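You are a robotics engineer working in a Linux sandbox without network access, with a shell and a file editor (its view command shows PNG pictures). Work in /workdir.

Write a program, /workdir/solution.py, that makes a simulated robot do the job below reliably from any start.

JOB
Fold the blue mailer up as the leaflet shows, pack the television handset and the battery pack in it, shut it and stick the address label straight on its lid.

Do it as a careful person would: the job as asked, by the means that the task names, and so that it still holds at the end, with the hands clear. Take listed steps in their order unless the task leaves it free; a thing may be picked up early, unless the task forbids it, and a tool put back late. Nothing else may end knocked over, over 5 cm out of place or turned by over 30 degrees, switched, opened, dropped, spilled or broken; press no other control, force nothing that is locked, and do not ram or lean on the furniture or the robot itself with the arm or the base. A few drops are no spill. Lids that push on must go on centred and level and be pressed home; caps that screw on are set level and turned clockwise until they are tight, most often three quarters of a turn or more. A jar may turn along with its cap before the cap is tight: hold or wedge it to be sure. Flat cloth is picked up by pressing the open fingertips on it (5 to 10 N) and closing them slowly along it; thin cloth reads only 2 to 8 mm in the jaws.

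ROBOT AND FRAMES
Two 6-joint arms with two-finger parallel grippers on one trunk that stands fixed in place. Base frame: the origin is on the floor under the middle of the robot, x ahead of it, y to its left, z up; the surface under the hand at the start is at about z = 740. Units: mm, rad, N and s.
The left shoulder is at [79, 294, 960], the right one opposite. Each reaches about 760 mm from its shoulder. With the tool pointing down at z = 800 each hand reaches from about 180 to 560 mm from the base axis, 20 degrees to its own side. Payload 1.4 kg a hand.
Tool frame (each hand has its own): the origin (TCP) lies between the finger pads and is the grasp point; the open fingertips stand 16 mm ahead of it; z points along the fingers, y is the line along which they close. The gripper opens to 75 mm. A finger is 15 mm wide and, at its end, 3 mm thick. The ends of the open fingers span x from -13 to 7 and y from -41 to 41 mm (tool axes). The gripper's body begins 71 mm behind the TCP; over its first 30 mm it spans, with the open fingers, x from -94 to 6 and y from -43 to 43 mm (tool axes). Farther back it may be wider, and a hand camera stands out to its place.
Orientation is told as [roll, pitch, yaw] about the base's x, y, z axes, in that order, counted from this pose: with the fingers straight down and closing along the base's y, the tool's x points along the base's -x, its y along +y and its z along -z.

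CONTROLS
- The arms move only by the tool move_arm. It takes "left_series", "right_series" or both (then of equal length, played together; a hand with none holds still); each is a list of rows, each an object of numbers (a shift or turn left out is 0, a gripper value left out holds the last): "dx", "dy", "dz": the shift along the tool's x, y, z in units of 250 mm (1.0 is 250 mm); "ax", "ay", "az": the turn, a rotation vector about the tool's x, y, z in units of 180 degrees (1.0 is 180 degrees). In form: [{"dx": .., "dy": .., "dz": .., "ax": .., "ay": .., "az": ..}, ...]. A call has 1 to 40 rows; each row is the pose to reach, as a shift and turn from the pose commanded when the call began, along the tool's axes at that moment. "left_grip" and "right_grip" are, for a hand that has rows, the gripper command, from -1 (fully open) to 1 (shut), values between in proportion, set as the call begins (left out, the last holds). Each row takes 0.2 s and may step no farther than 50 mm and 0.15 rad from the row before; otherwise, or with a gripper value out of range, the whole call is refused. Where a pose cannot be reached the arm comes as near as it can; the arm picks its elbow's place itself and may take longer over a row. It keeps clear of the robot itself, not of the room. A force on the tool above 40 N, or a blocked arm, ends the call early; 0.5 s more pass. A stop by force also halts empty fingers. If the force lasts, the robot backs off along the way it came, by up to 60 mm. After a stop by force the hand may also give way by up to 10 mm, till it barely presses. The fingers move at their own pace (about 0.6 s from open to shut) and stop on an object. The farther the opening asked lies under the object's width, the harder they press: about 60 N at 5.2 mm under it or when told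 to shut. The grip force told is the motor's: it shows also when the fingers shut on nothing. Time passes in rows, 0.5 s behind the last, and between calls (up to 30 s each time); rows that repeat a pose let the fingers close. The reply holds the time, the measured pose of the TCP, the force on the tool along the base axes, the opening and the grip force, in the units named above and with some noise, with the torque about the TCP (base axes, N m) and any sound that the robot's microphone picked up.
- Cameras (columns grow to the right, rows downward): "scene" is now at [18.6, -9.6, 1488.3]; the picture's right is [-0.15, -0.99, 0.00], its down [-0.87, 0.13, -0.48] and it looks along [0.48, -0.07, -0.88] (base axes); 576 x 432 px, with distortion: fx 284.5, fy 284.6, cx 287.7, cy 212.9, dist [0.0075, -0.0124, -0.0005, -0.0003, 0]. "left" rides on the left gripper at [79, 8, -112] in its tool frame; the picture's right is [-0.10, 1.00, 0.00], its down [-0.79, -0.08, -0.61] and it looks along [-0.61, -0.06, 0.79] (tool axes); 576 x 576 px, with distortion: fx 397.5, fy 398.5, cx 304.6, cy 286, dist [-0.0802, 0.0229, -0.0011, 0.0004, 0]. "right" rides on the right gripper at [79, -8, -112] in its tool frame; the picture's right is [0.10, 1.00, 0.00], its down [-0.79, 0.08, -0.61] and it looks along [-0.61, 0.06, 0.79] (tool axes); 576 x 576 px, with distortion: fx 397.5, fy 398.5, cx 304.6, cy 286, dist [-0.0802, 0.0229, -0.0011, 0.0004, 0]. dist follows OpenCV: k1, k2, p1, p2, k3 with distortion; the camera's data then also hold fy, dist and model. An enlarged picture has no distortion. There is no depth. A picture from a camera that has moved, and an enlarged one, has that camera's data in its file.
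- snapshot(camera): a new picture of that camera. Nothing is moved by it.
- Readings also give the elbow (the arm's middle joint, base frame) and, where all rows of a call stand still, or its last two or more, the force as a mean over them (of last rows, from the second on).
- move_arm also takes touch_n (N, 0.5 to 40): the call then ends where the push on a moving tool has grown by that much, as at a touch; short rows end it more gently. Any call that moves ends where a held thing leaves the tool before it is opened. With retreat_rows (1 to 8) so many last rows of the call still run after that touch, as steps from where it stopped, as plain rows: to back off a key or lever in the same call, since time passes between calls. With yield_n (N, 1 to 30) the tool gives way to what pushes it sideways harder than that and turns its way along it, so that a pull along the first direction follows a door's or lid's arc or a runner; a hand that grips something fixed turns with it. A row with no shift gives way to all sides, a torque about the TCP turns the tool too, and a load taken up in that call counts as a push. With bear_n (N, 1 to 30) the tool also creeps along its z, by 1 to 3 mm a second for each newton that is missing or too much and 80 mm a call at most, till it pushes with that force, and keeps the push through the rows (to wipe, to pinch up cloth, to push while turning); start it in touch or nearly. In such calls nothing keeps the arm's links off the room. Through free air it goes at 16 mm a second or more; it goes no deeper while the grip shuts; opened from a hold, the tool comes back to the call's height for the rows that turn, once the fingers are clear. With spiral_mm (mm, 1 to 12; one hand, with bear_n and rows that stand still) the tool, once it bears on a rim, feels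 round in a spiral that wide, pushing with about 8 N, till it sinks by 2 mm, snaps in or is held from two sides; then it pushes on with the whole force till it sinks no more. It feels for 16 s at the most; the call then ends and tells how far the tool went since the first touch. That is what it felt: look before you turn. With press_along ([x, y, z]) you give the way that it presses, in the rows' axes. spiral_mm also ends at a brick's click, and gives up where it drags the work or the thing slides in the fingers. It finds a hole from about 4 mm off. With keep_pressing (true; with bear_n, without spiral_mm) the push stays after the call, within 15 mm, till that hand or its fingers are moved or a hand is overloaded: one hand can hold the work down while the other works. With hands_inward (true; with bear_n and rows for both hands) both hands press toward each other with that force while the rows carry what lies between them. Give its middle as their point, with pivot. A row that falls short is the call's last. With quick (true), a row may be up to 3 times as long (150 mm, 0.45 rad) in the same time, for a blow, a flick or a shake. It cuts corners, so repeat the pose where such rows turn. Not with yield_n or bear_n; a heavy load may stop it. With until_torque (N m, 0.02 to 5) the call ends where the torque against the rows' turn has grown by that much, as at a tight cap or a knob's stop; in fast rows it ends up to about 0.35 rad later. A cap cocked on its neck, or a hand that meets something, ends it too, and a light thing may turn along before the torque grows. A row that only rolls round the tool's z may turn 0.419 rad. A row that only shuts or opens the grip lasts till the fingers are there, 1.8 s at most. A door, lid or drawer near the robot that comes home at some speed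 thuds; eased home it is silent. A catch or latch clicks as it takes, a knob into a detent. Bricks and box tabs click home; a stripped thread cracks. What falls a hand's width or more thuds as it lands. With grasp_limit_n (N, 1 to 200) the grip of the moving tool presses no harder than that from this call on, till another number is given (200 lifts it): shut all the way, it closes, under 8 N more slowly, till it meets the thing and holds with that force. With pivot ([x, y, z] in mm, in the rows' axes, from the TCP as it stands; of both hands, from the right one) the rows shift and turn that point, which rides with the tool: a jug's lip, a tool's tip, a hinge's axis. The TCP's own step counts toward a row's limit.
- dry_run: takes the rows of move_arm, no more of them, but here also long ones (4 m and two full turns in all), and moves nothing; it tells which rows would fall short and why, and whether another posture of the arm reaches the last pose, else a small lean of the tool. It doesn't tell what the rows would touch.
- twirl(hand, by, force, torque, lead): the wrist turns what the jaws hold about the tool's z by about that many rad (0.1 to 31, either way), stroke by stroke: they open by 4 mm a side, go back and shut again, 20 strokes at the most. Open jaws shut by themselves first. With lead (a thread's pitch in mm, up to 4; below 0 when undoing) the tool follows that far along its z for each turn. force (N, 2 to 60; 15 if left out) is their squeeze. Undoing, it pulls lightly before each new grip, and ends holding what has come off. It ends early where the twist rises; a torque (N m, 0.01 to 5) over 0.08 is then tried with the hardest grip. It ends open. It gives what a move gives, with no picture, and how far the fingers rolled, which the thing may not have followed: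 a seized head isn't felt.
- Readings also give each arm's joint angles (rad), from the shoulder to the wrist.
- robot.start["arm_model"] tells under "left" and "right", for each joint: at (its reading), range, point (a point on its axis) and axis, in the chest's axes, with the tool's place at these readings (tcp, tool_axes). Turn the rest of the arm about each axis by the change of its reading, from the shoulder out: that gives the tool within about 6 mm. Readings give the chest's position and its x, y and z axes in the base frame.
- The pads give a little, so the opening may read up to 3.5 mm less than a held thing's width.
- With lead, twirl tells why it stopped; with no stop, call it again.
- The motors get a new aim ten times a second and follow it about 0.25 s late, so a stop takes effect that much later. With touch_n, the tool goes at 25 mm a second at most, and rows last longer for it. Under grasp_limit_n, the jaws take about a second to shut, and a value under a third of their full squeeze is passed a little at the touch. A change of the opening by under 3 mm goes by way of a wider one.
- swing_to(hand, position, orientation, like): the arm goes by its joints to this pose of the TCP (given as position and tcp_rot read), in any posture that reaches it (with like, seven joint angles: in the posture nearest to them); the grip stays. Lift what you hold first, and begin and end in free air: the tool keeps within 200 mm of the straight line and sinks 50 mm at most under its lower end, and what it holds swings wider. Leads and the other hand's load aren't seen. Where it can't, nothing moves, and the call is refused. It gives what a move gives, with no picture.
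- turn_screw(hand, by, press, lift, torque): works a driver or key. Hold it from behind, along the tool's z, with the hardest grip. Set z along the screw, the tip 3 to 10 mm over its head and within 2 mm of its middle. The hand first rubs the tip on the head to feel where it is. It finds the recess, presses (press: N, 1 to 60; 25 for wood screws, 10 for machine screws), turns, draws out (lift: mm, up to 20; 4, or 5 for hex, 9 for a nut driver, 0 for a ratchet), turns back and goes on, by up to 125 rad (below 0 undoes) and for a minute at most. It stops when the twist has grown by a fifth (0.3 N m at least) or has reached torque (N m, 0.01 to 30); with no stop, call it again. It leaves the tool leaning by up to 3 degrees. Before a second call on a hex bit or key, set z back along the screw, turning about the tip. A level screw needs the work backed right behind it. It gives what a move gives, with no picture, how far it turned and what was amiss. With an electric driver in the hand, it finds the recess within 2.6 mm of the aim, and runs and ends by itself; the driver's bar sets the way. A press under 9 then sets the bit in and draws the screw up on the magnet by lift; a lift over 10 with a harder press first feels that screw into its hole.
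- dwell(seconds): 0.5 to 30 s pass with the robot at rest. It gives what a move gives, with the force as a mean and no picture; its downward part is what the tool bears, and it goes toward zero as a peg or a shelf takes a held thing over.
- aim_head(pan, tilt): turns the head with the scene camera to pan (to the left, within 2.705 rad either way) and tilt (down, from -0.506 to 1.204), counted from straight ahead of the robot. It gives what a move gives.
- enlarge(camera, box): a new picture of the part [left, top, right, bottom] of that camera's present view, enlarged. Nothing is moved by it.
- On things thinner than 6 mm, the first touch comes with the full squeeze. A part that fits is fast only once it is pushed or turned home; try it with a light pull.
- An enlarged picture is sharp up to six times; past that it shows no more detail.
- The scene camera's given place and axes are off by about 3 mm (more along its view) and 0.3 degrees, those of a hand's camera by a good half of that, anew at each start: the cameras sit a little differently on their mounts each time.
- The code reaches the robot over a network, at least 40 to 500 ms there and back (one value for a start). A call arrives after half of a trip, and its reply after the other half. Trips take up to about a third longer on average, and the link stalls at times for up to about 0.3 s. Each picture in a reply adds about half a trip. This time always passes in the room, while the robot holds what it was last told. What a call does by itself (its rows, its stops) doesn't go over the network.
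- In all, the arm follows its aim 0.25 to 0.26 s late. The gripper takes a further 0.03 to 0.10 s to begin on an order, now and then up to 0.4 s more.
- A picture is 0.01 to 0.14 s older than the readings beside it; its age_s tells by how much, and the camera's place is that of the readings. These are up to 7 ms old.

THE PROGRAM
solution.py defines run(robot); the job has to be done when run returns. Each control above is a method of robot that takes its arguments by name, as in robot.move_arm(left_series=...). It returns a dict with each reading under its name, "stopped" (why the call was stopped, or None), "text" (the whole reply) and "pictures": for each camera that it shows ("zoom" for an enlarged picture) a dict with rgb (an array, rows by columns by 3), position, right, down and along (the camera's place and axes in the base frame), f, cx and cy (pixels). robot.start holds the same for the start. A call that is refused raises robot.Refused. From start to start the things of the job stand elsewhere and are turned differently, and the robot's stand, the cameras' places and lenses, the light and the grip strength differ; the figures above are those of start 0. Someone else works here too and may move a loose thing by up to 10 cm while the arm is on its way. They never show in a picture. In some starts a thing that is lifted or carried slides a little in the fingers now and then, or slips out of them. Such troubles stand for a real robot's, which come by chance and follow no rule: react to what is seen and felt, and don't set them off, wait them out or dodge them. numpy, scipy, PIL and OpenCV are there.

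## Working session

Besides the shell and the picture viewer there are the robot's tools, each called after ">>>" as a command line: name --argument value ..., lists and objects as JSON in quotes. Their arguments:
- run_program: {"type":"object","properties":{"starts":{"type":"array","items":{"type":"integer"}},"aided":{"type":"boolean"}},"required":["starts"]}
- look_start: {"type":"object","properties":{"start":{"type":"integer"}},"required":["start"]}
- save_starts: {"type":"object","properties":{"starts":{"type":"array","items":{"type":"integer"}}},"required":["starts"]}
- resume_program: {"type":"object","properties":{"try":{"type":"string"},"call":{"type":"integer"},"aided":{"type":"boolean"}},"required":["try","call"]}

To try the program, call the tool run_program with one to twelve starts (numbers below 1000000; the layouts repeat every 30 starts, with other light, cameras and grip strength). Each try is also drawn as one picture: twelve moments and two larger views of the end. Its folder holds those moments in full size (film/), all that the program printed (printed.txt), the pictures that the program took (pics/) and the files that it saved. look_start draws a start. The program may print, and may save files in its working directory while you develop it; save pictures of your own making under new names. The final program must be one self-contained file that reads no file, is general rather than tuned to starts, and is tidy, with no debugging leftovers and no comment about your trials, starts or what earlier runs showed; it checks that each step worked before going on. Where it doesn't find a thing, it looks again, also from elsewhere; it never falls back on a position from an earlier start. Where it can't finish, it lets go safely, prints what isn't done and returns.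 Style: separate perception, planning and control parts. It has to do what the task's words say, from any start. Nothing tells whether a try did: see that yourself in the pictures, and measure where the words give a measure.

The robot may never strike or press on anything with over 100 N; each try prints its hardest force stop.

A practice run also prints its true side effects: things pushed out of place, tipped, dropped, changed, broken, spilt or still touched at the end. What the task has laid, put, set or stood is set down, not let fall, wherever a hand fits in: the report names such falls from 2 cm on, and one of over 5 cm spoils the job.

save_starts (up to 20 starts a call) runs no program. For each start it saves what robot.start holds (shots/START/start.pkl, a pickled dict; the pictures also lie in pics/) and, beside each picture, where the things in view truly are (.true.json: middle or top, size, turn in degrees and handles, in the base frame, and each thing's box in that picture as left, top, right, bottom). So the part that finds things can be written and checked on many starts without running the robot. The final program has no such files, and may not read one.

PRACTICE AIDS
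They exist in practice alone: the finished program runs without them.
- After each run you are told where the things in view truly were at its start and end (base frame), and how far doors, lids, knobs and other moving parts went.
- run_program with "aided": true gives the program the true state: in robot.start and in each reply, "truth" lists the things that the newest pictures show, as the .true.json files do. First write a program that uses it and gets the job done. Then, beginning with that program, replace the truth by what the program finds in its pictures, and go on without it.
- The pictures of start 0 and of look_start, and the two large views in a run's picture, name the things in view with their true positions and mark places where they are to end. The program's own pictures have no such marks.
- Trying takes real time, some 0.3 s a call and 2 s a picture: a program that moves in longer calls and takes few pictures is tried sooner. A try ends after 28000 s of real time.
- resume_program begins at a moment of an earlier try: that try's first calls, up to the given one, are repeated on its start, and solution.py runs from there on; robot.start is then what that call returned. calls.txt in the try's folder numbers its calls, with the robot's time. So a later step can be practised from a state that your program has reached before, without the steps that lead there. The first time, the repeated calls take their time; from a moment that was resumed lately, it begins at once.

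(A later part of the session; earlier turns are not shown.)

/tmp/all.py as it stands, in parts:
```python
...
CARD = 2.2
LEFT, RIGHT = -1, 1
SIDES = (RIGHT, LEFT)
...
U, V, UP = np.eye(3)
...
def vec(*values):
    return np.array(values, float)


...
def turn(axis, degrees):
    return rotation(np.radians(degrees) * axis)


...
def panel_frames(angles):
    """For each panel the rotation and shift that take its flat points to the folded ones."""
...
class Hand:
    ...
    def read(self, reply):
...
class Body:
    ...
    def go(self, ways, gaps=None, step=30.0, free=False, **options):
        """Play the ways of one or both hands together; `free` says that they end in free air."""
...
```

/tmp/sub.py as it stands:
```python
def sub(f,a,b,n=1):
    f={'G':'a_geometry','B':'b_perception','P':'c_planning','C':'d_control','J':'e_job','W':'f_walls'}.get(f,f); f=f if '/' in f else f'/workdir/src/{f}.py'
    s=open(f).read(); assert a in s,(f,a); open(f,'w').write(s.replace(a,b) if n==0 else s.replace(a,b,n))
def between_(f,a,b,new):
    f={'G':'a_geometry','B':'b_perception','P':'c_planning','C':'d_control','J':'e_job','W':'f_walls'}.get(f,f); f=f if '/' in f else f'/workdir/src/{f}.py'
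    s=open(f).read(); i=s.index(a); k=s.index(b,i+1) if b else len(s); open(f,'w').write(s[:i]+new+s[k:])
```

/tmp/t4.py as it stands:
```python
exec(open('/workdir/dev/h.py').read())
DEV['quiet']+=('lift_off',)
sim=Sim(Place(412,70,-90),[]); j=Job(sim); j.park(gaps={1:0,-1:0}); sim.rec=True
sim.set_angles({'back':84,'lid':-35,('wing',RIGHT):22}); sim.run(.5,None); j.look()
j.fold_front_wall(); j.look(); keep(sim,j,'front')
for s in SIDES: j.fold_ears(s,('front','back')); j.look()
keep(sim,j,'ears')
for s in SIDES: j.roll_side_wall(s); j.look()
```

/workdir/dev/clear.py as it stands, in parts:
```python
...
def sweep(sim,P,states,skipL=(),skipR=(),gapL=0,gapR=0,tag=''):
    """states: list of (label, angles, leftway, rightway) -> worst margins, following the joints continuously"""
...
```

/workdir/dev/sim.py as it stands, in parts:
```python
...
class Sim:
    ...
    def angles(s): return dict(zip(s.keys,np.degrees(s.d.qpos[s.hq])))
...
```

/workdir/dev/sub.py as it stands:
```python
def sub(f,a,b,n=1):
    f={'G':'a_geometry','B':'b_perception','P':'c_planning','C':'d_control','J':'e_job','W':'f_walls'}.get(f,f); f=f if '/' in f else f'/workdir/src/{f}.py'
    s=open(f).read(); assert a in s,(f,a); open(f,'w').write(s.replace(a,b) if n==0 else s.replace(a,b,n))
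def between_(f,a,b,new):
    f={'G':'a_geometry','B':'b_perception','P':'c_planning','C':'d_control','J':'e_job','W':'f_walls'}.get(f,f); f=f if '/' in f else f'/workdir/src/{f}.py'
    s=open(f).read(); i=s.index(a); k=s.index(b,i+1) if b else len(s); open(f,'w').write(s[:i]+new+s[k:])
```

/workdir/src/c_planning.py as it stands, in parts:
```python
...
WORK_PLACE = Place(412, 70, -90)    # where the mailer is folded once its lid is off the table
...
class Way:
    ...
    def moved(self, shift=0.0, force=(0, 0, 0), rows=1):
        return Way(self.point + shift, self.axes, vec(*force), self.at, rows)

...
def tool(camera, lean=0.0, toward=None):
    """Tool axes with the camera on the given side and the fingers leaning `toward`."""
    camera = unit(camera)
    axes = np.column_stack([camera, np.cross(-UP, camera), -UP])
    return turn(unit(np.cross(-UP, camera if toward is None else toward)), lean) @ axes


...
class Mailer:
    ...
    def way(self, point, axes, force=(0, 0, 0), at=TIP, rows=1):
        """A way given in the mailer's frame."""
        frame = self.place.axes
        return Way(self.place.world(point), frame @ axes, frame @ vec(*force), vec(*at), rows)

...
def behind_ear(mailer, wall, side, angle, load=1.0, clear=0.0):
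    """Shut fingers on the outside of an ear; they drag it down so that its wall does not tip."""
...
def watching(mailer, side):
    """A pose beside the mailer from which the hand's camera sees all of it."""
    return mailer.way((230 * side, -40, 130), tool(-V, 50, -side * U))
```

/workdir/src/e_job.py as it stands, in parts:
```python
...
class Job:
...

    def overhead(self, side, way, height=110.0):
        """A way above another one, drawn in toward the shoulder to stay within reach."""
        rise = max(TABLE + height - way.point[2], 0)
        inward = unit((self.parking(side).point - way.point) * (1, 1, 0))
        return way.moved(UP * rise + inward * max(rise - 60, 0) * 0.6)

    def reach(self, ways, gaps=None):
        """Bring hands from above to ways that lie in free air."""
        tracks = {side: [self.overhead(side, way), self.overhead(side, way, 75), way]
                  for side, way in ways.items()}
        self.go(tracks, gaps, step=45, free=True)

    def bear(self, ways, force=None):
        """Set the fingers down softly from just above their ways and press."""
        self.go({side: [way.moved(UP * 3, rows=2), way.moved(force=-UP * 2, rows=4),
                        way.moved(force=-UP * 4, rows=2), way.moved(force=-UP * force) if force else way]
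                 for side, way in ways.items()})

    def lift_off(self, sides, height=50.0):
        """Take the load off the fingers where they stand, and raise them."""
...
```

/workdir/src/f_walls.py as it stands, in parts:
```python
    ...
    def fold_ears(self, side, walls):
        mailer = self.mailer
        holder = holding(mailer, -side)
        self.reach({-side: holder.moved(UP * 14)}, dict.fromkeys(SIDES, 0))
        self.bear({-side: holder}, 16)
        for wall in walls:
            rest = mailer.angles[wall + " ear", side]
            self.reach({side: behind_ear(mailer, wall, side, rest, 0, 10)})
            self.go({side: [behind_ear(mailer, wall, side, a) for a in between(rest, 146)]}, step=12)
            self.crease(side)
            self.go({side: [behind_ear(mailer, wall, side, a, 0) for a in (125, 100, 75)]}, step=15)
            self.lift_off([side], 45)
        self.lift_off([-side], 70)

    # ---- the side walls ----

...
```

```bash
cd /workdir && python3 - <<'E'
exec(open('/workdir/dev/sub.py').read())
sub('W','''        self.reach({-side: holder.moved(UP * 14)}, dict.fromkeys(SIDES, 0))
        self.bear({-side: holder}, 16)
        for wall in walls:''','''        self.reach({-side: holder.moved(UP * 14), side: watching(mailer, side)}, dict.fromkeys(SIDES, 0))
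        self.bear({-side: holder}, 16)
        for wall in walls:''')
sub('W','''        self.lift_off([-side], 70)
''','''        self.lift_off([-side], 70)
        self.withdraw()
''')
sub('J','''    def overhead(''','''    def withdraw(self):
        """Take both hands to where their cameras see the whole mailer."""
        self.go({side: [watching(self.mailer, side)] for side in SIDES}, step=45, free=True)

    def overhead(''')
E
sed -i 's/^j.fold_front_wall(); j.look(); keep/j.fold_front_wall(); j.withdraw(); j.look(); keep/; s/j.roll_side_wall(s); j.look()/j.roll_side_wall(s); j.withdraw(); j.look()/' /tmp/t4.py; python3 /tmp/t4.py 2>&1 | cut -c1-230 | grep -v 'crease<\|withdraw' | tail -n +10
```

```text
[16] take_edge<fold_front_wall t=36 |l[  37 -110   24] F[ -5 -12   6] g-0 box(414,70,-90,t0) F=35   L.f+0>front:10 R.f-0>base0:23
[17] fold_front_wall<<module> t=40 |l[ 39 -22  31] F[ -4 -10  13] g-0 F=139   L.f+0>front:12 L.f-0>front:5 R.f-0>base0:23
[20] fold_front_wall<<module> t=55 |l[ 35 -90  38] F[-7 -3  1] g-0 F=85   L.f+0>front:8 L.f-0>front:4 R.f-0>base0:23
[23] aided_look<<module>
[27] fold_ears<<module> t=77 |r[ 74 -65  19] F[1 5 0] g-0 box(416,71,-90,t0) F=96 Rfe=20   L.f+0>base0:11 L.f-0>base0:11 R.f-0>front_earR:16 R.f-1>front_earR:14,front:13 R.f-2>front_earR:10 R.f-3>front_earR:4
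[30] fold_ears<<module> t=92 |r[106 -38  32] F[-4  5 -2] g-0 |l[-31   5   6] F[ 0  0 19] g-0 box(424,70,-85,t0) F=94 Rfe=12   L.f+0>base0:14 L.f-0>base0:16 R.f-0>front:2,front_earR:4 R.f-1>front:8,front_earR:4 R.f-2>front_earR:7 R
[33] fold_ears<<module> t=99 |r[53 41 36] F[ 5 -7  2] g-0 F=85 Rfe=9 Rbe=29   L.f+0>base0:8 L.f-0>base0:13 R.f-0>back_earR:15
[36] fold_ears<<module> t=114 |r[112  23  29] F[-4  7 -2] g-0    L.f+0>base0:6 L.f-0>base0:12
[40] aided_look<<module>
[44] fold_ears<<module> t=137 |l[-80 -37  30] F[-9  8  3] g-0 F=80 Lfe=140   L.f+0>front_earL:5 L.f+1>front_earL:1 L.f-0>front_earL:8 L.f-1>front_earL:13 R.f+0>base0:9 R.f-0>base0:9
[47] fold_ears<<module> t=152 |l[-111  -22   33] F[ 1  7 -3] g-0 F=85 Lfe=84   L.f+0>front_earL:1 L.f-0>front_earL:4 L.f-1>front_earL:1 R.f+0>base0:11 R.f-0>base0:11
[50] fold_ears<<module> t=160 |l[-83  48  36] F[-10  -9   7] g-0 box(423,68,-85,t0) B=73 Lbe=140   L.f+0>back_earL:11 L.f-0>back_earL:3 L.f-1>back_earL:2 R.f+0>base0:6 R.f-0>base0:6
[53] fold_ears<<module> t=174 |l[-111   29   34] F[ 2  7 -2] g-0 B=83 Lbe=84   L.f+0>back_earL:4 L.f+1>back_earL:1 R.f+0>base0:11 R.f-0>base0:11
[57] aided_look<<module>
[61] stroke<pry t=195 |r[228   1   1] F[13 -9  3] g-0    L.f+0>base0:5 L.f-0>base0:5 R.f+0>table:11,innerR:10
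[62] stroke<pry t=200 |r[174   5  46] F[ 3 -6 -2] g-0 Rt=3 Ri=5   L.f+0>base0:7 L.f-0>base0:7 R.f+0>innerR:10
[63] stroke<pry t=201 |r[243   0  12] F[0 3 2] g-0    L.f+0>base0:9 L.f-0>base0:9
[66] stroke<pry t=206 |r[229   1   1] F[11 -9  4] g-0 Rt=2 Ri=6   L.f+0>base0:9 L.f-0>base0:9 R.f+0>table:12,innerR:7
[67] stroke<pry t=213 |r[182   1  52] F[ 7 -9  3] g-0 Rt=38 Ri=41   L.f+0>base0:9 L.f-0>base0:9 R.f+0>table:2,innerR:7
[68] stroke<pry t=214 |r[246   2  14] F[-1  3  2] g-0 Rt=15 Ri=16   L.f+0>base0:8 L.f-0>base0:9 R.f+0>innerR:4
[70] take_edge<roll_side_wall t=216 |r[266   0  18] F[-1  9 -1] g52    L.f+0>base0:8 L.f-0>base0:9
[71] take_edge<roll_side_wall t=218 |r[249  -1  16] F[ 5 -8  3] g52 |l[-29   0   6] F[-3  0 19] g-0 Rt=12   L.f+0>base0:8 L.f-0>base0:9 R.f+0>innerR:3
[72] roll_side_wall<<module> t=223 |r[82 -9 55] F[ 6 -9  0] g52 Rt=15   L.f+0>base0:8 L.f-0>base0:9 R.f+0>innerR:4
[73] roll_side_wall<<module> t=224 |r[78 -8 46] F[-2  4  3] g52    L.f+0>base0:8 L.f-0>base0:9
[74] roll_side_wall<<module> t=226 |r[ 79 -10  34] F[-3  3  3] g48    L.f+0>base0:8 L.f-0>base0:9
[75] roll_side_wall<<module> t=227 |r[85 -8 24] F[-3  3  3] g40    L.f+0>base0:8 L.f-0>base0:9
[76] roll_side_wall<<module> t=228 |r[90 -8 16] F[-8 11  0] g28 B=81 L=-38 Rw=17   L.f+0>base0:8 L.f-0>base0:9 R.body>wingR:1
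[77] roll_side_wall<<module> t=229 |r[96 -8 16] F[-7 11  0] g16 B=80 Rw=19   L.f+0>base0:8 L.f-0>base0:9 R.body>wingR:1
[78] roll_side_wall<<module> t=232 |r[95 -5 24] F[-6  8 -1] g6 |l[-27   1   6] F[-2 -1 19] g-0 B=81 L=-37 Rw=21   L.f+0>base0:8 L.f-0>base0:9 R.body>wingR:0
[79] roll_side_wall<<module> t=233 |r[95 -5 24] F[-6  8 -1] g45    L.f+0>base0:7 L.f-0>base0:9
[82] aided_look<<module>
[86] stroke<pry t=251 |l[-228    1    1] F[-12  -8   4] g-0 box(426,65,-86,t0)   L.f-0>table:12,innerL:10 R.f+0>base0:6 R.f-0>base0:6
[87] stroke<pry t=256 |l[-179    2   44] F[-2 -3 -2] g-0 Lt=3 Li=6   L.f-0>innerL:10 R.f+0>base0:6 R.f-0>base0:6
[88] stroke<pry t=257 |l[-242   -1   12] F[0 2 2] g-0    R.f+0>base0:6 R.f-0>base0:5
[91] stroke<pry t=262 |l[-229    1    1] F[-10  -8   4] g-0 Lt=2 Li=7   L.f-0>table:10,innerL:7 R.f+0>base0:8 R.f-0>base0:8
[92] stroke<pry t=268 |l[-181    1   52] F[-4 -3  0] g-0 Lt=40 Li=40   L.f-0>table:1,innerL:7 R.f+0>base0:11 R.f-0>base0:10
[93] stroke<pry t=270 |r[28 -1  6] F[ 2  1 18] g-0 |l[-245    1   14] F[0 2 2] g-0 Lt=16 Li=16   L.f-0>innerL:3 R.f+0>base0:11 R.f-0>base0:10
[95] take_edge<roll_side_wall t=271 |l[-265   -1   19] F[-1  7 -1] g52    R.f+0>base0:11 R.f-0>base0:10
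[96] take_edge<roll_side_wall t=273 |l[-248   -2   19] F[-3  3  1] g52 Lt=15 Li=17   L.f-0>innerL:3 R.f+0>base0:11 R.f-0>base0:10
[97] roll_side_wall<<module> t=278 |r[26 -1  6] F[ 2  1 18] g-0 |l[-86  -2  64] F[-1  3  6] g52 Lfe=87 Lbe=87 Lo=81 Lt=57 Li=47   L.f-0>innerL:4 R.f+0>base0:11 R.f-0>base0:10
[98] roll_side_wall<<module> t=280 |l[-81  -3  56] F[-1  3  6] g52 Lfe=88 Lbe=88 Lo=85 Lt=61 Li=49   L.f-0>innerL:4 R.f+0>base0:11 R.f-0>base0:10
[99] roll_side_wall<<module> t=281 |l[-80  -3  45] F[1 2 7] g48 Lo=87 Lt=67 Li=54   L.f+0>outerL:3 L.f-0>innerL:4 R.f+0>base0:11 R.f-0>base0:10
[100] roll_side_wall<<module> t=282 |l[-83  -3  37] F[1 2 8] g40 Lt=72 Li=62   L.f+0>outerL:4 L.f+1>outerL:11 L.f-0>innerL:6 R.f+0>base0:11 R.f-0>base0:10
[101] roll_side_wall<<module> t=284 |l[-88  -3  33] F[1 2 9] g28 Lo=88 Lt=78 Li=72   L.f+0>outerL:2 L.f+1>outerL:8 L.f-0>innerL:5 R.f+0>base0:11 R.f-0>base0:9
[102] roll_side_wall<<module> t=285 |l[-93  -3  30] F[2 4 8] g16 Lo=89 Lt=84 Li=84   L.f+0>outerL:2 L.f+1>outerL:15 L.f+2>outerL:30 L.f-0>innerL:8 R.f+0>base0:11 R.f-0>base0:9
[103] roll_side_wall<<module> t=287 |l[-96  -3  30] F[2 5 4] g8 box(425,65,-86,t0) Lfe=89 Lbe=89 Lt=79 Li=102   L.f+0>outerL:7 L.f+1>outerL:243 L.f+2>outerL:252 L.f-0>innerL:8 L.f-1>innerL:6 L.f-2>innerL:9 R.f+0>base0:14 R.f-0>bas
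[104] roll_side_wall<<module> t=288 |l[-86  -2  29] F[2 3 3] g45 Lfe=88 Lbe=88 Lo=85 Lt=66 Li=76   L.f+1>outerL:6 L.f+2>outerL:5 L.f-0>innerL:7 R.f+0>base0:11 R.f-0>base0:10
   NEAR {'arms': (3, 5, '2[18,6,-155]>5[-152,-44,-94]')}
[107] aided_look<<module>
```

```bash
cd /workdir && python3 - <<'E'
exec(open('/workdir/dev/sub.py').read())
between_('P','def behind_ear(','ROLL =','''def on_ear(mailer, wall, side, angle, lean=None):
    """The fingers shut on an ear from above, holding it at an angle."""
    back = 1 if wall == "back" else -1
    lean = (32 if wall == "back" else 0) if lean is None else lean
    frame, shift = panel_frames({wall: min(mailer.angles[wall], 85), (wall + " ear", side): angle})[
        wall + " ear", side]
    camera, ahead = side * back * U, -back * V
    axes = turn(UP, -side * back * lean) @ np.column_stack([camera, np.cross(ahead, camera), ahead])
    tip = vec(side * (127 if wall == "back" else 129), back * 85, CARD / 2)
    return mailer.way(frame @ tip + shift, frame @ axes)


''')
E
cat > /tmp/c1.py <<'E'
exec(open('/workdir/dev/h.py').read())
P=WORK_PLACE; sim=Sim(P,[])
for side in SIDES:
  for wall,leans in(('front',(-15,0,15)),('back',(20,32,45))):
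    for lean in leans:
        A={'front':85,'back':83,'lid':-34,('wing',RIGHT):21}
        if wall=='back': A['front ear',side]=85
        if side==LEFT: A['front ear',RIGHT]=A['back ear',RIGHT]=85
        m=Mailer(P,A); H=m.way((-side*135,0,CARD),tool(-V,20,side*U),(0,0,-10)); st=[]
        for a in((14,) if wall=='front' else (-13,0))+(30,60,90,120,150):
            w=on_ear(m,wall,side,a,lean); st.append((str(a),{**A,(wall+' ear',side):a},*((w,H) if side==LEFT else (H,w))))
        sk=[('f0,f1,f2',wall+'_ear'+('R' if side>0 else 'L'))]; hs=[('f0,f1,f2',x) for x in('outer','table','top','inner')]
        sweep(sim,P,st,*((sk,hs) if side==LEFT else (hs,sk)),2,2,tag=f'{side} {wall} {lean} z={(P.axes.T@w.axes[:,2]).round(2)}')
E
python3 /tmp/c1.py
```

```text
1 front -15 z=[-0.2  0.2 -0.9] Lc=-12(14:body>wingL) Rc=0(150:f2>front) Rj=0(14:j6)
1 front 0 z=[ 0.   0.1 -1. ] Lc=-12(14:body>wingL) Rc=5(150:f1>front) Rj=8(14:j6)
1 front 15 z=[ 0.2 -0.  -1. ] Lc=-12(14:body>wingL) Rc=-13(90:body>wingR) Rj=2(120:j4)
1 back 20 z=[ 0.3  0.1 -0.9] AA=39(150:5[24,-106,-93]>5[93,1,-121]) Lc=-12(-13:body>wingL) Rc=-28(-13:body>wingR) Rj=1(150:j4)
1 back 32 z=[ 0.5  0.2 -0.9] AA=30(150:5[24,-106,-93]>5[93,1,-121]) Lc=-12(-13:body>wingL) Rc=-21(-13:body>wingR) Rj=-17(150:j3)
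1 back 45 z=[ 0.6  0.3 -0.7] AA=39(150:5[-20,-16,-60]>5[93,1,-121]) Lc=-12(-13:body>wingL) Rc=-17(-13:f3>wingR) Rj=-25(150:j4)
-1 front -15 z=[ 0.2  0.2 -0.9] Lc=0(150:f2>front) Lj=22(14:j6) Rc=-7(14:body>wingR)
-1 front 0 z=[ 0.   0.1 -1. ] Lc=5(150:f2>front) Lj=31(14:j6) Rc=-7(14:body>wingR)
-1 front 15 z=[-0.2 -0.  -1. ] Lc=1(60:body>wingL) Lj=27(120:j4) Rc=-7(14:body>wingR)
-1 back 20 z=[-0.3  0.1 -0.9] Lc=-21(-13:body>wingL) Lj=25(-13:j6) Rc=-7(-13:body>wingR)
-1 back 32 z=[-0.5  0.2 -0.9] Lc=-16(-13:body>wingL) Lj=20(-13:j6) Rc=-7(-13:body>wingR)
-1 back 45 z=[-0.6  0.3 -0.7] Lc=-6(-13:body>wingL) Lj=11(-13:j6) Rc=-7(-13:body>wingR)
```

```bash
cd /workdir && sed -i 's/turn(UP, -side \* back \* lean)/turn(UP, side * back * lean)/' src/c_planning.py && sed -i "s/(('front',(-15,0,15)),('back',(20,32,45)))/(('front',(0,8)),('back',(15,25,35,45)))/; s/tool(-V,20,side\*U)/tool(-side*U-.4*V,22,side*U)/" /tmp/c1.py && python3 /tmp/c1.py
```

```text
1 front 0 z=[ 0.   0.1 -1. ] AA=22(150:5[-152,-44,-94]>5[-96,16,-75]) Lc=13(14:body>wingL) Rc=5(150:f1>front) Rj=8(14:j6)
1 front 8 z=[-0.1  0.2 -1. ] AA=31(150:5[-152,-44,-94]>5[-96,16,-75]) Lc=13(14:body>wingL) Rc=2(150:f2>front) Rj=4(14:j6)
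1 back 15 z=[-0.2 -0.2 -0.9] Lc=13(-13:body>wingL) Rc=-54(90:body>wingR) Rj=-49(60:j4)
1 back 25 z=[-0.4 -0.3 -0.9] Lc=13(-13:body>wingL) Rc=-42(30:body>lid) Rj=-74(60:j3)
1 back 35 z=[-0.5 -0.4 -0.8] AA=32(-13:5[-152,-44,-94]>5[-44,-3,-216]) Lc=13(-13:body>wingL) Rc=-38(60:wrist2>flap) Rj=-94(90:j3)
1 back 45 z=[-0.6 -0.4 -0.7] AA=6(-13:5[-152,-44,-94]>5[-44,-3,-216]) Lc=5(-13:body>right_wrist2) Rc=-35(60:motor>wingR) Rj=-123(60:j4)
-1 front 0 z=[ 0.   0.1 -1. ] AA=30(150:5[-88,-47,-76]>5[-114,85,-103]) Lc=5(150:f2>front) Lj=31(14:j6) Rc=2(14:body>wingR)
-1 front 8 z=[ 0.1  0.2 -1. ] Lc=2(150:f1>front) Lj=26(14:j6) Rc=2(14:body>wingR)
-1 back 15 z=[ 0.2 -0.2 -0.9] AA=-11(-13:4[-118,0,-165]>2[-173,-79,-72]) Lc=-54(30:body>lid) Lj=-49(90:j4) Rc=2(-13:body>wingR)
-1 back 25 z=[ 0.4 -0.3 -0.9] AA=0(30:5[-44,-3,-216]>2[-173,-79,-72]) Lc=-49(60:body>lid) Lj=-66(60:j4) Rc=2(-13:body>wingR)
-1 back 35 z=[ 0.5 -0.4 -0.8] AA=-1(30:5[-44,-3,-216]>2[-173,-79,-72]) Lc=-48(30:motor>lid) Lj=-115(90:j4) Rc=2(-13:body>wingR)
-1 back 45 z=[ 0.6 -0.4 -0.7] AA=-13(0:5[-44,-3,-216]>4[-118,0,-165]) Lc=-50(0:motor>lid) Lj=-135(90:j4) Rc=2(-13:body>wingR)
```

```bash
cd /workdir && wc -l src/*.py dev/*.py && cat src/a_geometry.py src/c_planning.py
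```

```text
   199 src/a_geometry.py
   263 src/b_perception.py
   137 src/b_things.py
   260 src/c_planning.py
   222 src/d_control.py
   129 src/e_job.py
   146 src/f_walls.py
    12 dev/a1.py
    39 dev/a2.py
    29 dev/a3.py
    20 dev/a4.py
    13 dev/a5.py
    15 dev/aided.py
    25 dev/blank.py
     8 dev/build.py
    56 dev/clear.py
    92 dev/ctl.py
   111 dev/dev.py
    19 dev/e1.py
    44 dev/e10.py
    32 dev/e11.py
    23 dev/e12.py
    17 dev/e2.py
    20 dev/e3.py
    26 dev/e4.py
    27 dev/e5.py
    25 dev/e6.py
    24 dev/e7.py
    22 dev/e8.py
    23 dev/e9.py
    23 dev/fit_hull.py
    50 dev/fit_hull2.py
    51 dev/h.py
    25 dev/kin.py
    88 dev/lib.py
    11 dev/r1.py
    18 dev/r2.py
    42 dev/r3.py
    30 dev/r4.py
    15 dev/sheet.py
   167 dev/sim.py
     6 dev/sub.py
    19 dev/util.py
  2623 total
"""Fold the blue mailer, pack the handset and the battery pack, shut it and label it.

Lengths are in mm, forces in N and angles in degrees unless a name says otherwise.
The mailer's frame has u along its long side (to the right when the lid points away
from the robot), v toward the lid and w up from the table.
"""
import re
from collections import namedtuple
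from copy import copy
from dataclasses import dataclass, field, replace

import cv2
import numpy as np
from scipy import ndimage, sparse
from scipy.optimize import least_squares
from scipy.sparse.csgraph import dijkstra
from scipy.spatial.transform import Rotation


class Setback(Exception):
    """A step did not work; it may be tried again."""


# ======================================================================================
# Geometry: frames, the mailer's panels and the arms
# ======================================================================================

TABLE = 740.0
CARD = 2.2
LEFT, RIGHT = -1, 1
SIDES = (RIGHT, LEFT)
HAND_NAME = {LEFT: "left", RIGHT: "right"}
U, V, UP = np.eye(3)
TOOL_DOWN = np.diag([-1.0, 1.0, -1.0])


def vec(*values):
    return np.array(values, float)


def unit(v):
    return v / np.linalg.norm(v, axis=-1, keepdims=True)


def rotation(rotvec):
    """Rotation matrix of a rotation vector in rad."""
    angle = np.sqrt(np.dot(rotvec, rotvec))
    if angle < 1e-12:
        return np.eye(3)
    x, y, z = np.asarray(rotvec) / angle
    cross = np.array([[0, -z, y], [z, 0, -x], [-y, x, 0]])
    return np.eye(3) + np.sin(angle) * cross + (1 - np.cos(angle)) * cross @ cross


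def rotvec(matrix):
    return Rotation.from_matrix(matrix).as_rotvec()


def turn(axis, degrees):
    return rotation(np.radians(degrees) * axis)


def cos(degrees):
    return np.cos(np.radians(degrees))


def sin(degrees):
    return np.sin(np.radians(degrees))


def wrap(degrees, period=360.0):
    return (degrees + period / 2) % period - period / 2


@dataclass
class Place:
    """Where a thing lies on the table."""
    x: float
    y: float
    yaw: float

    @property
    def axes(self):
        return turn(UP, self.yaw)

    @property
    def origin(self):
        return vec(self.x, self.y, TABLE)

    def world(self, points):
        return np.asarray(points, float) @ self.axes.T + self.origin

    def local(self, points):
        return (points - self.origin) @ self.axes

    def distance(self, other):
        return np.hypot(self.x - other.x, self.y - other.y)


Panel = namedtuple("Panel", "parent hinge axis outline")


def _panels():
    """The blank's panels, parents first, with their outlines as it lies flat."""
    panels = {}

    def add(name, parent, hinge, axis, outline):
        flat = np.array([(u, v, CARD / 2) for u, v in outline], float)
        if np.cross(flat, np.roll(flat, -1, 0))[:, 2].sum() < 0:
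            flat = flat[::-1]
        panels[name] = Panel(parent, vec(*hinge, CARD / 2), axis, flat)

    def across(half):
        return half + [(-u, v) for u, v in half[::-1]]

    def along(side, half):
        return [(side * u, v) for u, v in half + [(u, -v) for u, v in half[::-1]]]

    add("base", None, (0, 0), U, across([(98.3, -54), (98.3, 54)]))
    add("front", "base", (0, -54), -U, across([(95, -54), (95, -114.5), (10.3, -114.5)]))
    add("back", "base", (0, 54), U, across([(95, 54), (95, 115.2)]))
    add("lid", "back", (0, 115.2), U, across([(87, 115.2), (87, 220)]))
    corner = [(62 + 20 * cos(a), 253.3 + 20 * sin(a)) for a in (0, 30, 60, 90)]
    add("flap", "lid", (0, 220), U, across([(82, 220)] + corner))
    ear = [(95, 56.8), (141.5, 56.8), (144.2, 59.5), (144.2, 97), (119.5, 110.5), (95, 112.3)]
    wing = [(87, 117.3), (97, 119.5), (107, 124.5), (117, 133), (126, 143.5), (133, 153.5),
            (138.5, 163), (138.5, 194), (87, 211.5)]
    for s in SIDES:
        add(("front ear", s), "front", (95 * s, 0), -s * V, [(s * u, -v) for u, v in ear])
        add(("back ear", s), "back", (95 * s, 0), -s * V, [(s * u, v) for u, v in ear])
        add(("wing", s), "lid", (87 * s, 0), -s * V, [(s * u, v) for u, v in wing])
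        add(("outer", s), "base", (98.3 * s, 0), -s * V, along(s, [(98.3, 55), (159.3, 55)]))
        add(("top", s), ("outer", s), (159.3 * s, 0), -s * V, along(s, [(159.3, 52), (166, 51.6)]))
        add(("inner", s), ("top", s), (166 * s, 0), -s * V, along(s, [(166, 51.6), (224.5, 48.3)]))
    return panels


PANELS = _panels()


def panel_frames(angles):
    """For each panel the rotation and shift that take its flat points to the folded ones."""
    frames = {"base": (np.eye(3), np.zeros(3))}
    for name, panel in PANELS.items():
        if panel.parent is not None:
            axes, shift = frames[panel.parent]
            fold = turn(panel.axis, angles.get(name, 0.0))
            frames[name] = axes @ fold, shift + axes @ (panel.hinge - fold @ panel.hinge)
    return frames


def folded(angles, name, point):
    """Where a point (u, v, w) of the flat blank, on the given panel, is after folding."""
    axes, shift = panel_frames(angles)[name]
    return axes @ np.asarray(point, float) + shift


class Arm:
    """Kinematics of one arm's six moving joints (rad), from the robot's own model."""
    MOVING = [0, 1, 3, 4, 5, 6]

    def __init__(self, model, chest):
        self.home = np.array(model["at"])[self.MOVING]
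        self.low, self.high = np.array(model["range"])[self.MOVING].T
        self.points = np.array(model["point"])[self.MOVING] + chest
        self.axes = unit(np.array(model["axis"])[self.MOVING])
        self.tcp = np.array(model["tcp"]) + chest
        self.tool = Rotation.from_matrix(np.array(model["tool_axes"]).T).as_matrix()

    def chain(self, q):
        """The TCP, the tool's axes, and a point on each joint's axis with that axis."""
        total, shift, points, axes = np.eye(3), np.zeros(3), [], []
        for point, axis, angle in zip(self.points, self.axes, q - self.home):
            points.append(total @ point + shift)
            axes.append(total @ axis)
            step = rotation(axis * angle)
            shift = shift + total @ (point - step @ point)
            total = total @ step
        return total @ self.tcp + shift, total @ self.tool, np.array(points), np.array(axes)

    def pose(self, q):
        return self.chain(q)[:2]

    def jacobian(self, q, at):
        tcp, tool, points, axes = self.chain(q)
        return np.vstack([np.cross(axes, tcp + tool @ at - points).T, axes.T])

    def solve(self, tcp, tool, q):
        """The joint angles near q that reach a pose, and what is left of the error."""
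        weights = vec(1, 1, 1, 200, 200, 200)
        for _ in range(40):
            now, now_tool, points, axes = self.chain(q)
            error = np.r_[tcp - now, rotvec(tool @ now_tool.T)] * weights
            if np.abs(error).max() < 0.03:
                break
            jacobian = np.vstack([np.cross(axes, now - points).T, axes.T]) * weights[:, None]
            step = np.linalg.solve(jacobian.T @ jacobian + 25 * np.eye(6), jacobian.T @ error)
            q = np.clip(q + step * min(1, 0.5 / np.abs(step).max()), self.low, self.high)
        return q, np.abs(error).max()


# ======================================================================================
# Planning: where the fingers go to fold, pack and label
# ======================================================================================

TIP = vec(1, 0, 16)         # the end of the shut fingers in the tool's frame
OPEN = 75.0
CREASE = 2.3                # spring of a crease: N mm per rad and mm of its length
FRONT_EDGE = vec(29, -114.5)
FLAT_PLACE = Place(300, 70, -90)    # where the flat blank is clear of the trunk and the leaflet
WORK_PLACE = Place(412, 70, -90)    # where the mailer is folded once its lid is off the table
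WALL_STOP = 139.0           # how far a wall folds before its ears meet the card


@dataclass
class Way:
    """A pose of the tool, told by where its point `at` is, and the push it exerts there."""
    point: np.ndarray
    axes: np.ndarray
    force: np.ndarray = field(default_factory=lambda: np.zeros(3))
    at: np.ndarray = field(default_factory=TIP.copy)
    rows: int = 1

    @property
    def tcp(self):
        return self.point - self.axes @ self.at

    def moved(self, shift=0.0, force=(0, 0, 0), rows=1):
        return Way(self.point + shift, self.axes, vec(*force), self.at, rows)

    def toward(self, other, share):
        point = self.tcp + self.axes @ other.at
        return Way(point + (other.point - point) * share,
                   self.axes @ rotation(rotvec(self.axes.T @ other.axes) * share),
                   self.force + (other.force - self.force) * share, other.at)


def tool(camera, lean=0.0, toward=None):
    """Tool axes with the camera on the given side and the fingers leaning `toward`."""
    camera = unit(camera)
    axes = np.column_stack([camera, np.cross(-UP, camera), -UP])
    return turn(unit(np.cross(-UP, camera if toward is None else toward)), lean) @ axes


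def leading(axes, direction):
    """The point of the shut fingers' end that is foremost in a direction."""
    x, y, _ = direction @ axes
    return TIP + vec(7 * np.tanh(6 * x), 3 * np.tanh(6 * y), 0)


def crease_length(name):
    panel = PANELS[name]
    on_hinge = np.abs((panel.outline - panel.hinge) @ np.cross(panel.axis, UP)) < 0.5
    return np.ptp(panel.outline[on_hinge] @ panel.axis)


def lever_of(name, point):
    """How far a point (u, v) of a panel is from the panel's crease."""
    panel = PANELS[name]
    return abs((vec(*point, 0) - panel.hinge) @ np.cross(panel.axis, UP))


def rest_after(angle):
    """The angle to which a crease springs back after a brief fold."""
    return 0.55 * (angle - 12)


def crease_moment(name, angle, rest):
    """What a crease pushes back with (N mm); beyond 12 degrees it partly yields."""
    rest = max(rest, rest_after(angle))
    return CREASE * crease_length(name) * np.radians(max(angle - rest, 0))


@dataclass
class Mailer:
    place: Place
    angles: dict

    def way(self, point, axes, force=(0, 0, 0), at=TIP, rows=1):
        """A way given in the mailer's frame."""
        frame = self.place.axes
        return Way(self.place.world(point), frame @ axes, frame @ vec(*force), vec(*at), rows)

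    def bent(self, changes):
        return Mailer(self.place, {**self.angles, **changes})

    def slope(self, name, edge):
        """How far a panel's free edge has risen from the table, as an angle."""
        rise = folded(self.angles, name, (*edge, 0))[2] / lever_of(name, edge)
        return np.degrees(np.arcsin(np.clip(rise, 0, 1)))

    def push(self, name, point, angle, axes, load=1.0, clear=0.0, at=None):
        """The fingers on the outside of a panel (`clear` mm off it), folding it to an angle."""
        frame, shift = panel_frames({**self.angles, name: angle})[name]
        flat = vec(*point, -clear)
        force = load * crease_moment(name, angle, self.angles[name]) / lever_of(name, point)
        normal = frame @ UP
        return self.way(frame @ flat + shift, axes, normal * force,
                        leading(axes, normal) if at is None else at)

    def push_edge(self, name, edge, angle, axes, thrust, overlap=0.0, gap=0.0, load=1.0):
        """A finger's back on a panel's free edge, thrusting it toward its crease as it rises.

        The finger reaches `overlap` mm past the edge; once the panel leans away from the finger,
        it is the tip that pushes, on the panel's face.
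        """
        frame = panel_frames({**self.angles, name: angle})[name][0]
        flat_inward = np.cross(PANELS[name].axis, UP)
        inward, normal = frame @ flat_inward, frame @ UP
        ahead = np.sign(flat_inward @ axes[:, 1])
        tip = leading(axes, flat_inward) + vec(0, ahead * gap / 2, 0)
        shaft = unit(vec(0, ahead * 0.19, -1))
        if normal @ axes @ shaft < 0:
            return self.push(name, edge + flat_inward[:2] * overlap, angle, axes, load, at=tip)
        way = self.push(name, edge, angle, axes, load, at=tip + shaft * overlap)
        thrust *= min(normal @ axes @ shaft * 2, 1)
        return way.moved(force=way.force + self.place.axes @ inward * thrust)


def heading(degrees):
    return vec(cos(degrees), sin(degrees), 0)


def between(first, last, step=14.0):
    """Even steps after the first value, up to the last."""
    return np.linspace(first, last, int(np.ceil(abs(last - first) / step)) + 1)[1:]


def prying(mailer, name, edge, slope, axes, thrust, overlap):
    """A finger that raises a panel by its edge; an inner wall bends at two creases alike."""
    if name[0] == "inner":
        slope /= 2
        mailer = mailer.bent({("top", name[1]): slope})
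    return mailer.push_edge(name, edge, slope, axes, thrust, overlap)


def holding(mailer, side, u=35.0):
    """A hand that holds the base down, leaning in from its own side."""
    return mailer.way((u * side, 0, CARD), tool(side * U, 33, -side * U))


def on_wing(mailer, wall, lid=0.0, load=1.0):
    """The right fingers shut on the right wing, holding the back wall and the lid at two angles."""
    wing = np.interp(wall, (0, 70), (48, 20))
    frame, shift = panel_frames({"back": wall, "lid": lid, ("wing", RIGHT): wing})["wing", RIGHT]
    axes = frame @ turn(UP, 8) @ tool(-V, 90, -U)
    tip = frame @ vec(109, 176, CARD / 2) + shift
    moment = crease_moment("back", wall, mailer.angles["back"]) + 1
    force = (moment + crease_moment("lid", -lid, -mailer.angles["lid"])) / 61
    line = folded({"back": wall}, "back", (tip[0], 54 + moment / force, CARD / 2))
    return mailer.way(line, axes, force * load * turn(U, wall) @ UP, TIP + (line - tip) @ axes)


def behind_front_wall(mailer, angle, load=1.0):
    """The left fingers behind the front wall, leaning over as it folds and dragging it down."""
    share = np.interp(angle, (10, 110), (0, 1))
    axes = turn(U, 42 * share - 3) @ turn(V, -2 - 5 * share) @ tool(heading(145 + 26 * share))
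    way = mailer.push_edge("front", FRONT_EDGE, angle, axes, 6 * load, 15, load=load)
    return way.moved(force=way.force - UP * load * np.interp(angle, (55, 85, 139), (0, 3, 2)))


def on_ear(mailer, wall, side, angle, lean=None):
    """The fingers shut on an ear from above, holding it at an angle."""
    back = 1 if wall == "back" else -1
    lean = (32 if wall == "back" else 0) if lean is None else lean
    frame, shift = panel_frames({wall: min(mailer.angles[wall], 85), (wall + " ear", side): angle})[
        wall + " ear", side]
    camera, ahead = side * back * U, -back * V
    axes = turn(UP, side * back * lean) @ np.column_stack([camera, np.cross(ahead, camera), ahead])
    tip = vec(side * (127 if wall == "back" else 129), back * 85, CARD / 2)
    return mailer.way(frame @ tip + shift, frame @ axes)


ROLL = ((6, 27), (25, 27), (50, 27), (72, 31), (88, 36), (92, 46), (92, 56), (92, 66), (92, 76))


def rolling(mailer, side, outer, inner, gap):
    """The leading one of the open fingers on the inner wall, as a side wall is rolled over."""
    state = mailer.bent({("outer", side): outer, ("top", side): inner})
    return state.push_edge(("inner", side), vec(side * 224.5, -5), inner, tool(-V, 4, V), 2, 17, gap)


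def route(start, goal, hindrance, low, cell):
    """Places through which the flat blank slides to a goal over the least hindrance."""
    radius, yaws = int(310 / cell), goal.yaw + np.arange(0, 360, 10.0)
    padded = np.pad(hindrance.astype(np.float32), radius)
    x, y = (low[i] + cell * np.arange(hindrance.shape[i]) for i in range(2))
    rows, columns = (x > 245) & (x < 485), (y > -205) & (y < 155)
    toll = 1 + np.array([cv2.matchTemplate(padded, cv2.dilate(
        blank_mask(yaw, cell, radius), np.ones((3, 3))).astype(np.float32), cv2.TM_CCORR
    )[rows][:, columns] for yaw in yaws]).clip(0)
    nodes = np.stack(np.meshgrid(yaws, x[rows], y[columns], indexing="ij"), -1).reshape(-1, 3)
    index = np.arange(toll.size).reshape(toll.shape)
    graph = sparse.csr_matrix((toll.size, toll.size))
    for step in list(np.ndindex(3, 3, 3))[:13]:
        step = np.array(step) - 1
        a, b = (grid[:, 1:-1, 1:-1].ravel() for grid in (index, np.roll(index, step, (0, 1, 2))))
        cost = np.linalg.norm(step * (2.5, 1, 1)) * (toll.ravel()[a] + toll.ravel()[b])
        graph += sparse.csr_matrix((cost, (a, b)), graph.shape)
    inner = index[:, 1:-1, 1:-1].ravel()
    first, last = (inner[(np.abs(wrap(nodes[inner, 0] - p.yaw))
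                          + np.abs(nodes[inner, 1:] - (p.x, p.y)).sum(1)).argmin()]
                   for p in (start, goal))
    toward, path = dijkstra(graph, False, last, True)[1], [first]
    while path[-1] != last:
        path.append(toward[path[-1]])
    places = [start] + [Place(*nodes[i, [1, 2, 0]]) for i in path[2:-1:2]] + [goal]
    turns = np.unwrap([place.yaw for place in places], period=360)
    return [replace(place, yaw=yaw) for place, yaw in zip(places, turns)]


def dragging(side, spot):
    """The axes of a hand that presses on a spot: it leans away from the other and from afar."""
    far = np.interp(spot[0], (270, 450), (-0.3, 1))
    return tool(-side * V, 16 + 8 * max(far, 0), unit(side * V + far * U))


def drag_points(path):
    """Two points of the blank that stay side by side and within reach along a path."""
    middle = Place(max(p.x for p in path), path[0].y, (path[0].yaw + path[-1].yaw) / 2)
    nearer = np.clip(middle.x - 420, 0, 35)
    inside = cv2.erode(blank_mask(0, 1.0, 300), np.ones((27, 27)))
    points = {}
    for side in SIDES:
        trials = [middle.axes.T @ vec(-nearer, -y * side, CARD) for y in range(135, 60, -5)]
        points[side] = next((p for p in trials if inside[int(p[0]) + 300, int(p[1]) + 300]),
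                            trials[-1])
    return points


def viewing(point, target):
    """A way at a point from which the hand's camera has the target in view."""
    away = (point - target) * (1, 1, 0) - vec(90, 0, 0)
    pitch = np.degrees(np.arctan2(np.linalg.norm(away), point[2] - target[2] + 128))
    return Way(point, tool(away, np.clip(pitch - 38, 0, 25), -unit(away)))


def first_stations(place):
    """Pairs of poses from which both hands see the blank, wherever it lies."""
    return [{side: viewing(vec(x, -y * side, TABLE + height), place.world(V * 60))
             for side in SIDES} for x, y, height in ((390, 230, 130), (300, 130, 120), (250, 240, 190))]


def working_stations():
    """Pairs of poses like those of the folding, from which the hands see the blank."""
    mailer = Mailer(replace(WORK_PLACE, x=WORK_PLACE.x - 50), {})

    def poses(side):
        out = side * U
        return [mailer.way((150 * side, 0, 110), tool(out - 0.2 * V, 10, -out)),
                mailer.way((130 * side, -20, 120), tool(-0.8 * out - 0.6 * V, 35)),
                mailer.way((100 * side, -60, 110), tool(-V, 40, -out)),
                mailer.way((110 * side, -90, 120), tool(0.5 * out - V, 20, V - 0.5 * out))]
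    return [dict(zip(SIDES, pair)) for pair in zip(*map(poses, SIDES))]


def watching(mailer, side):
    """A pose beside the mailer from which the hand's camera sees all of it."""
    return mailer.way((230 * side, -40, 130), tool(-V, 50, -side * U))
```

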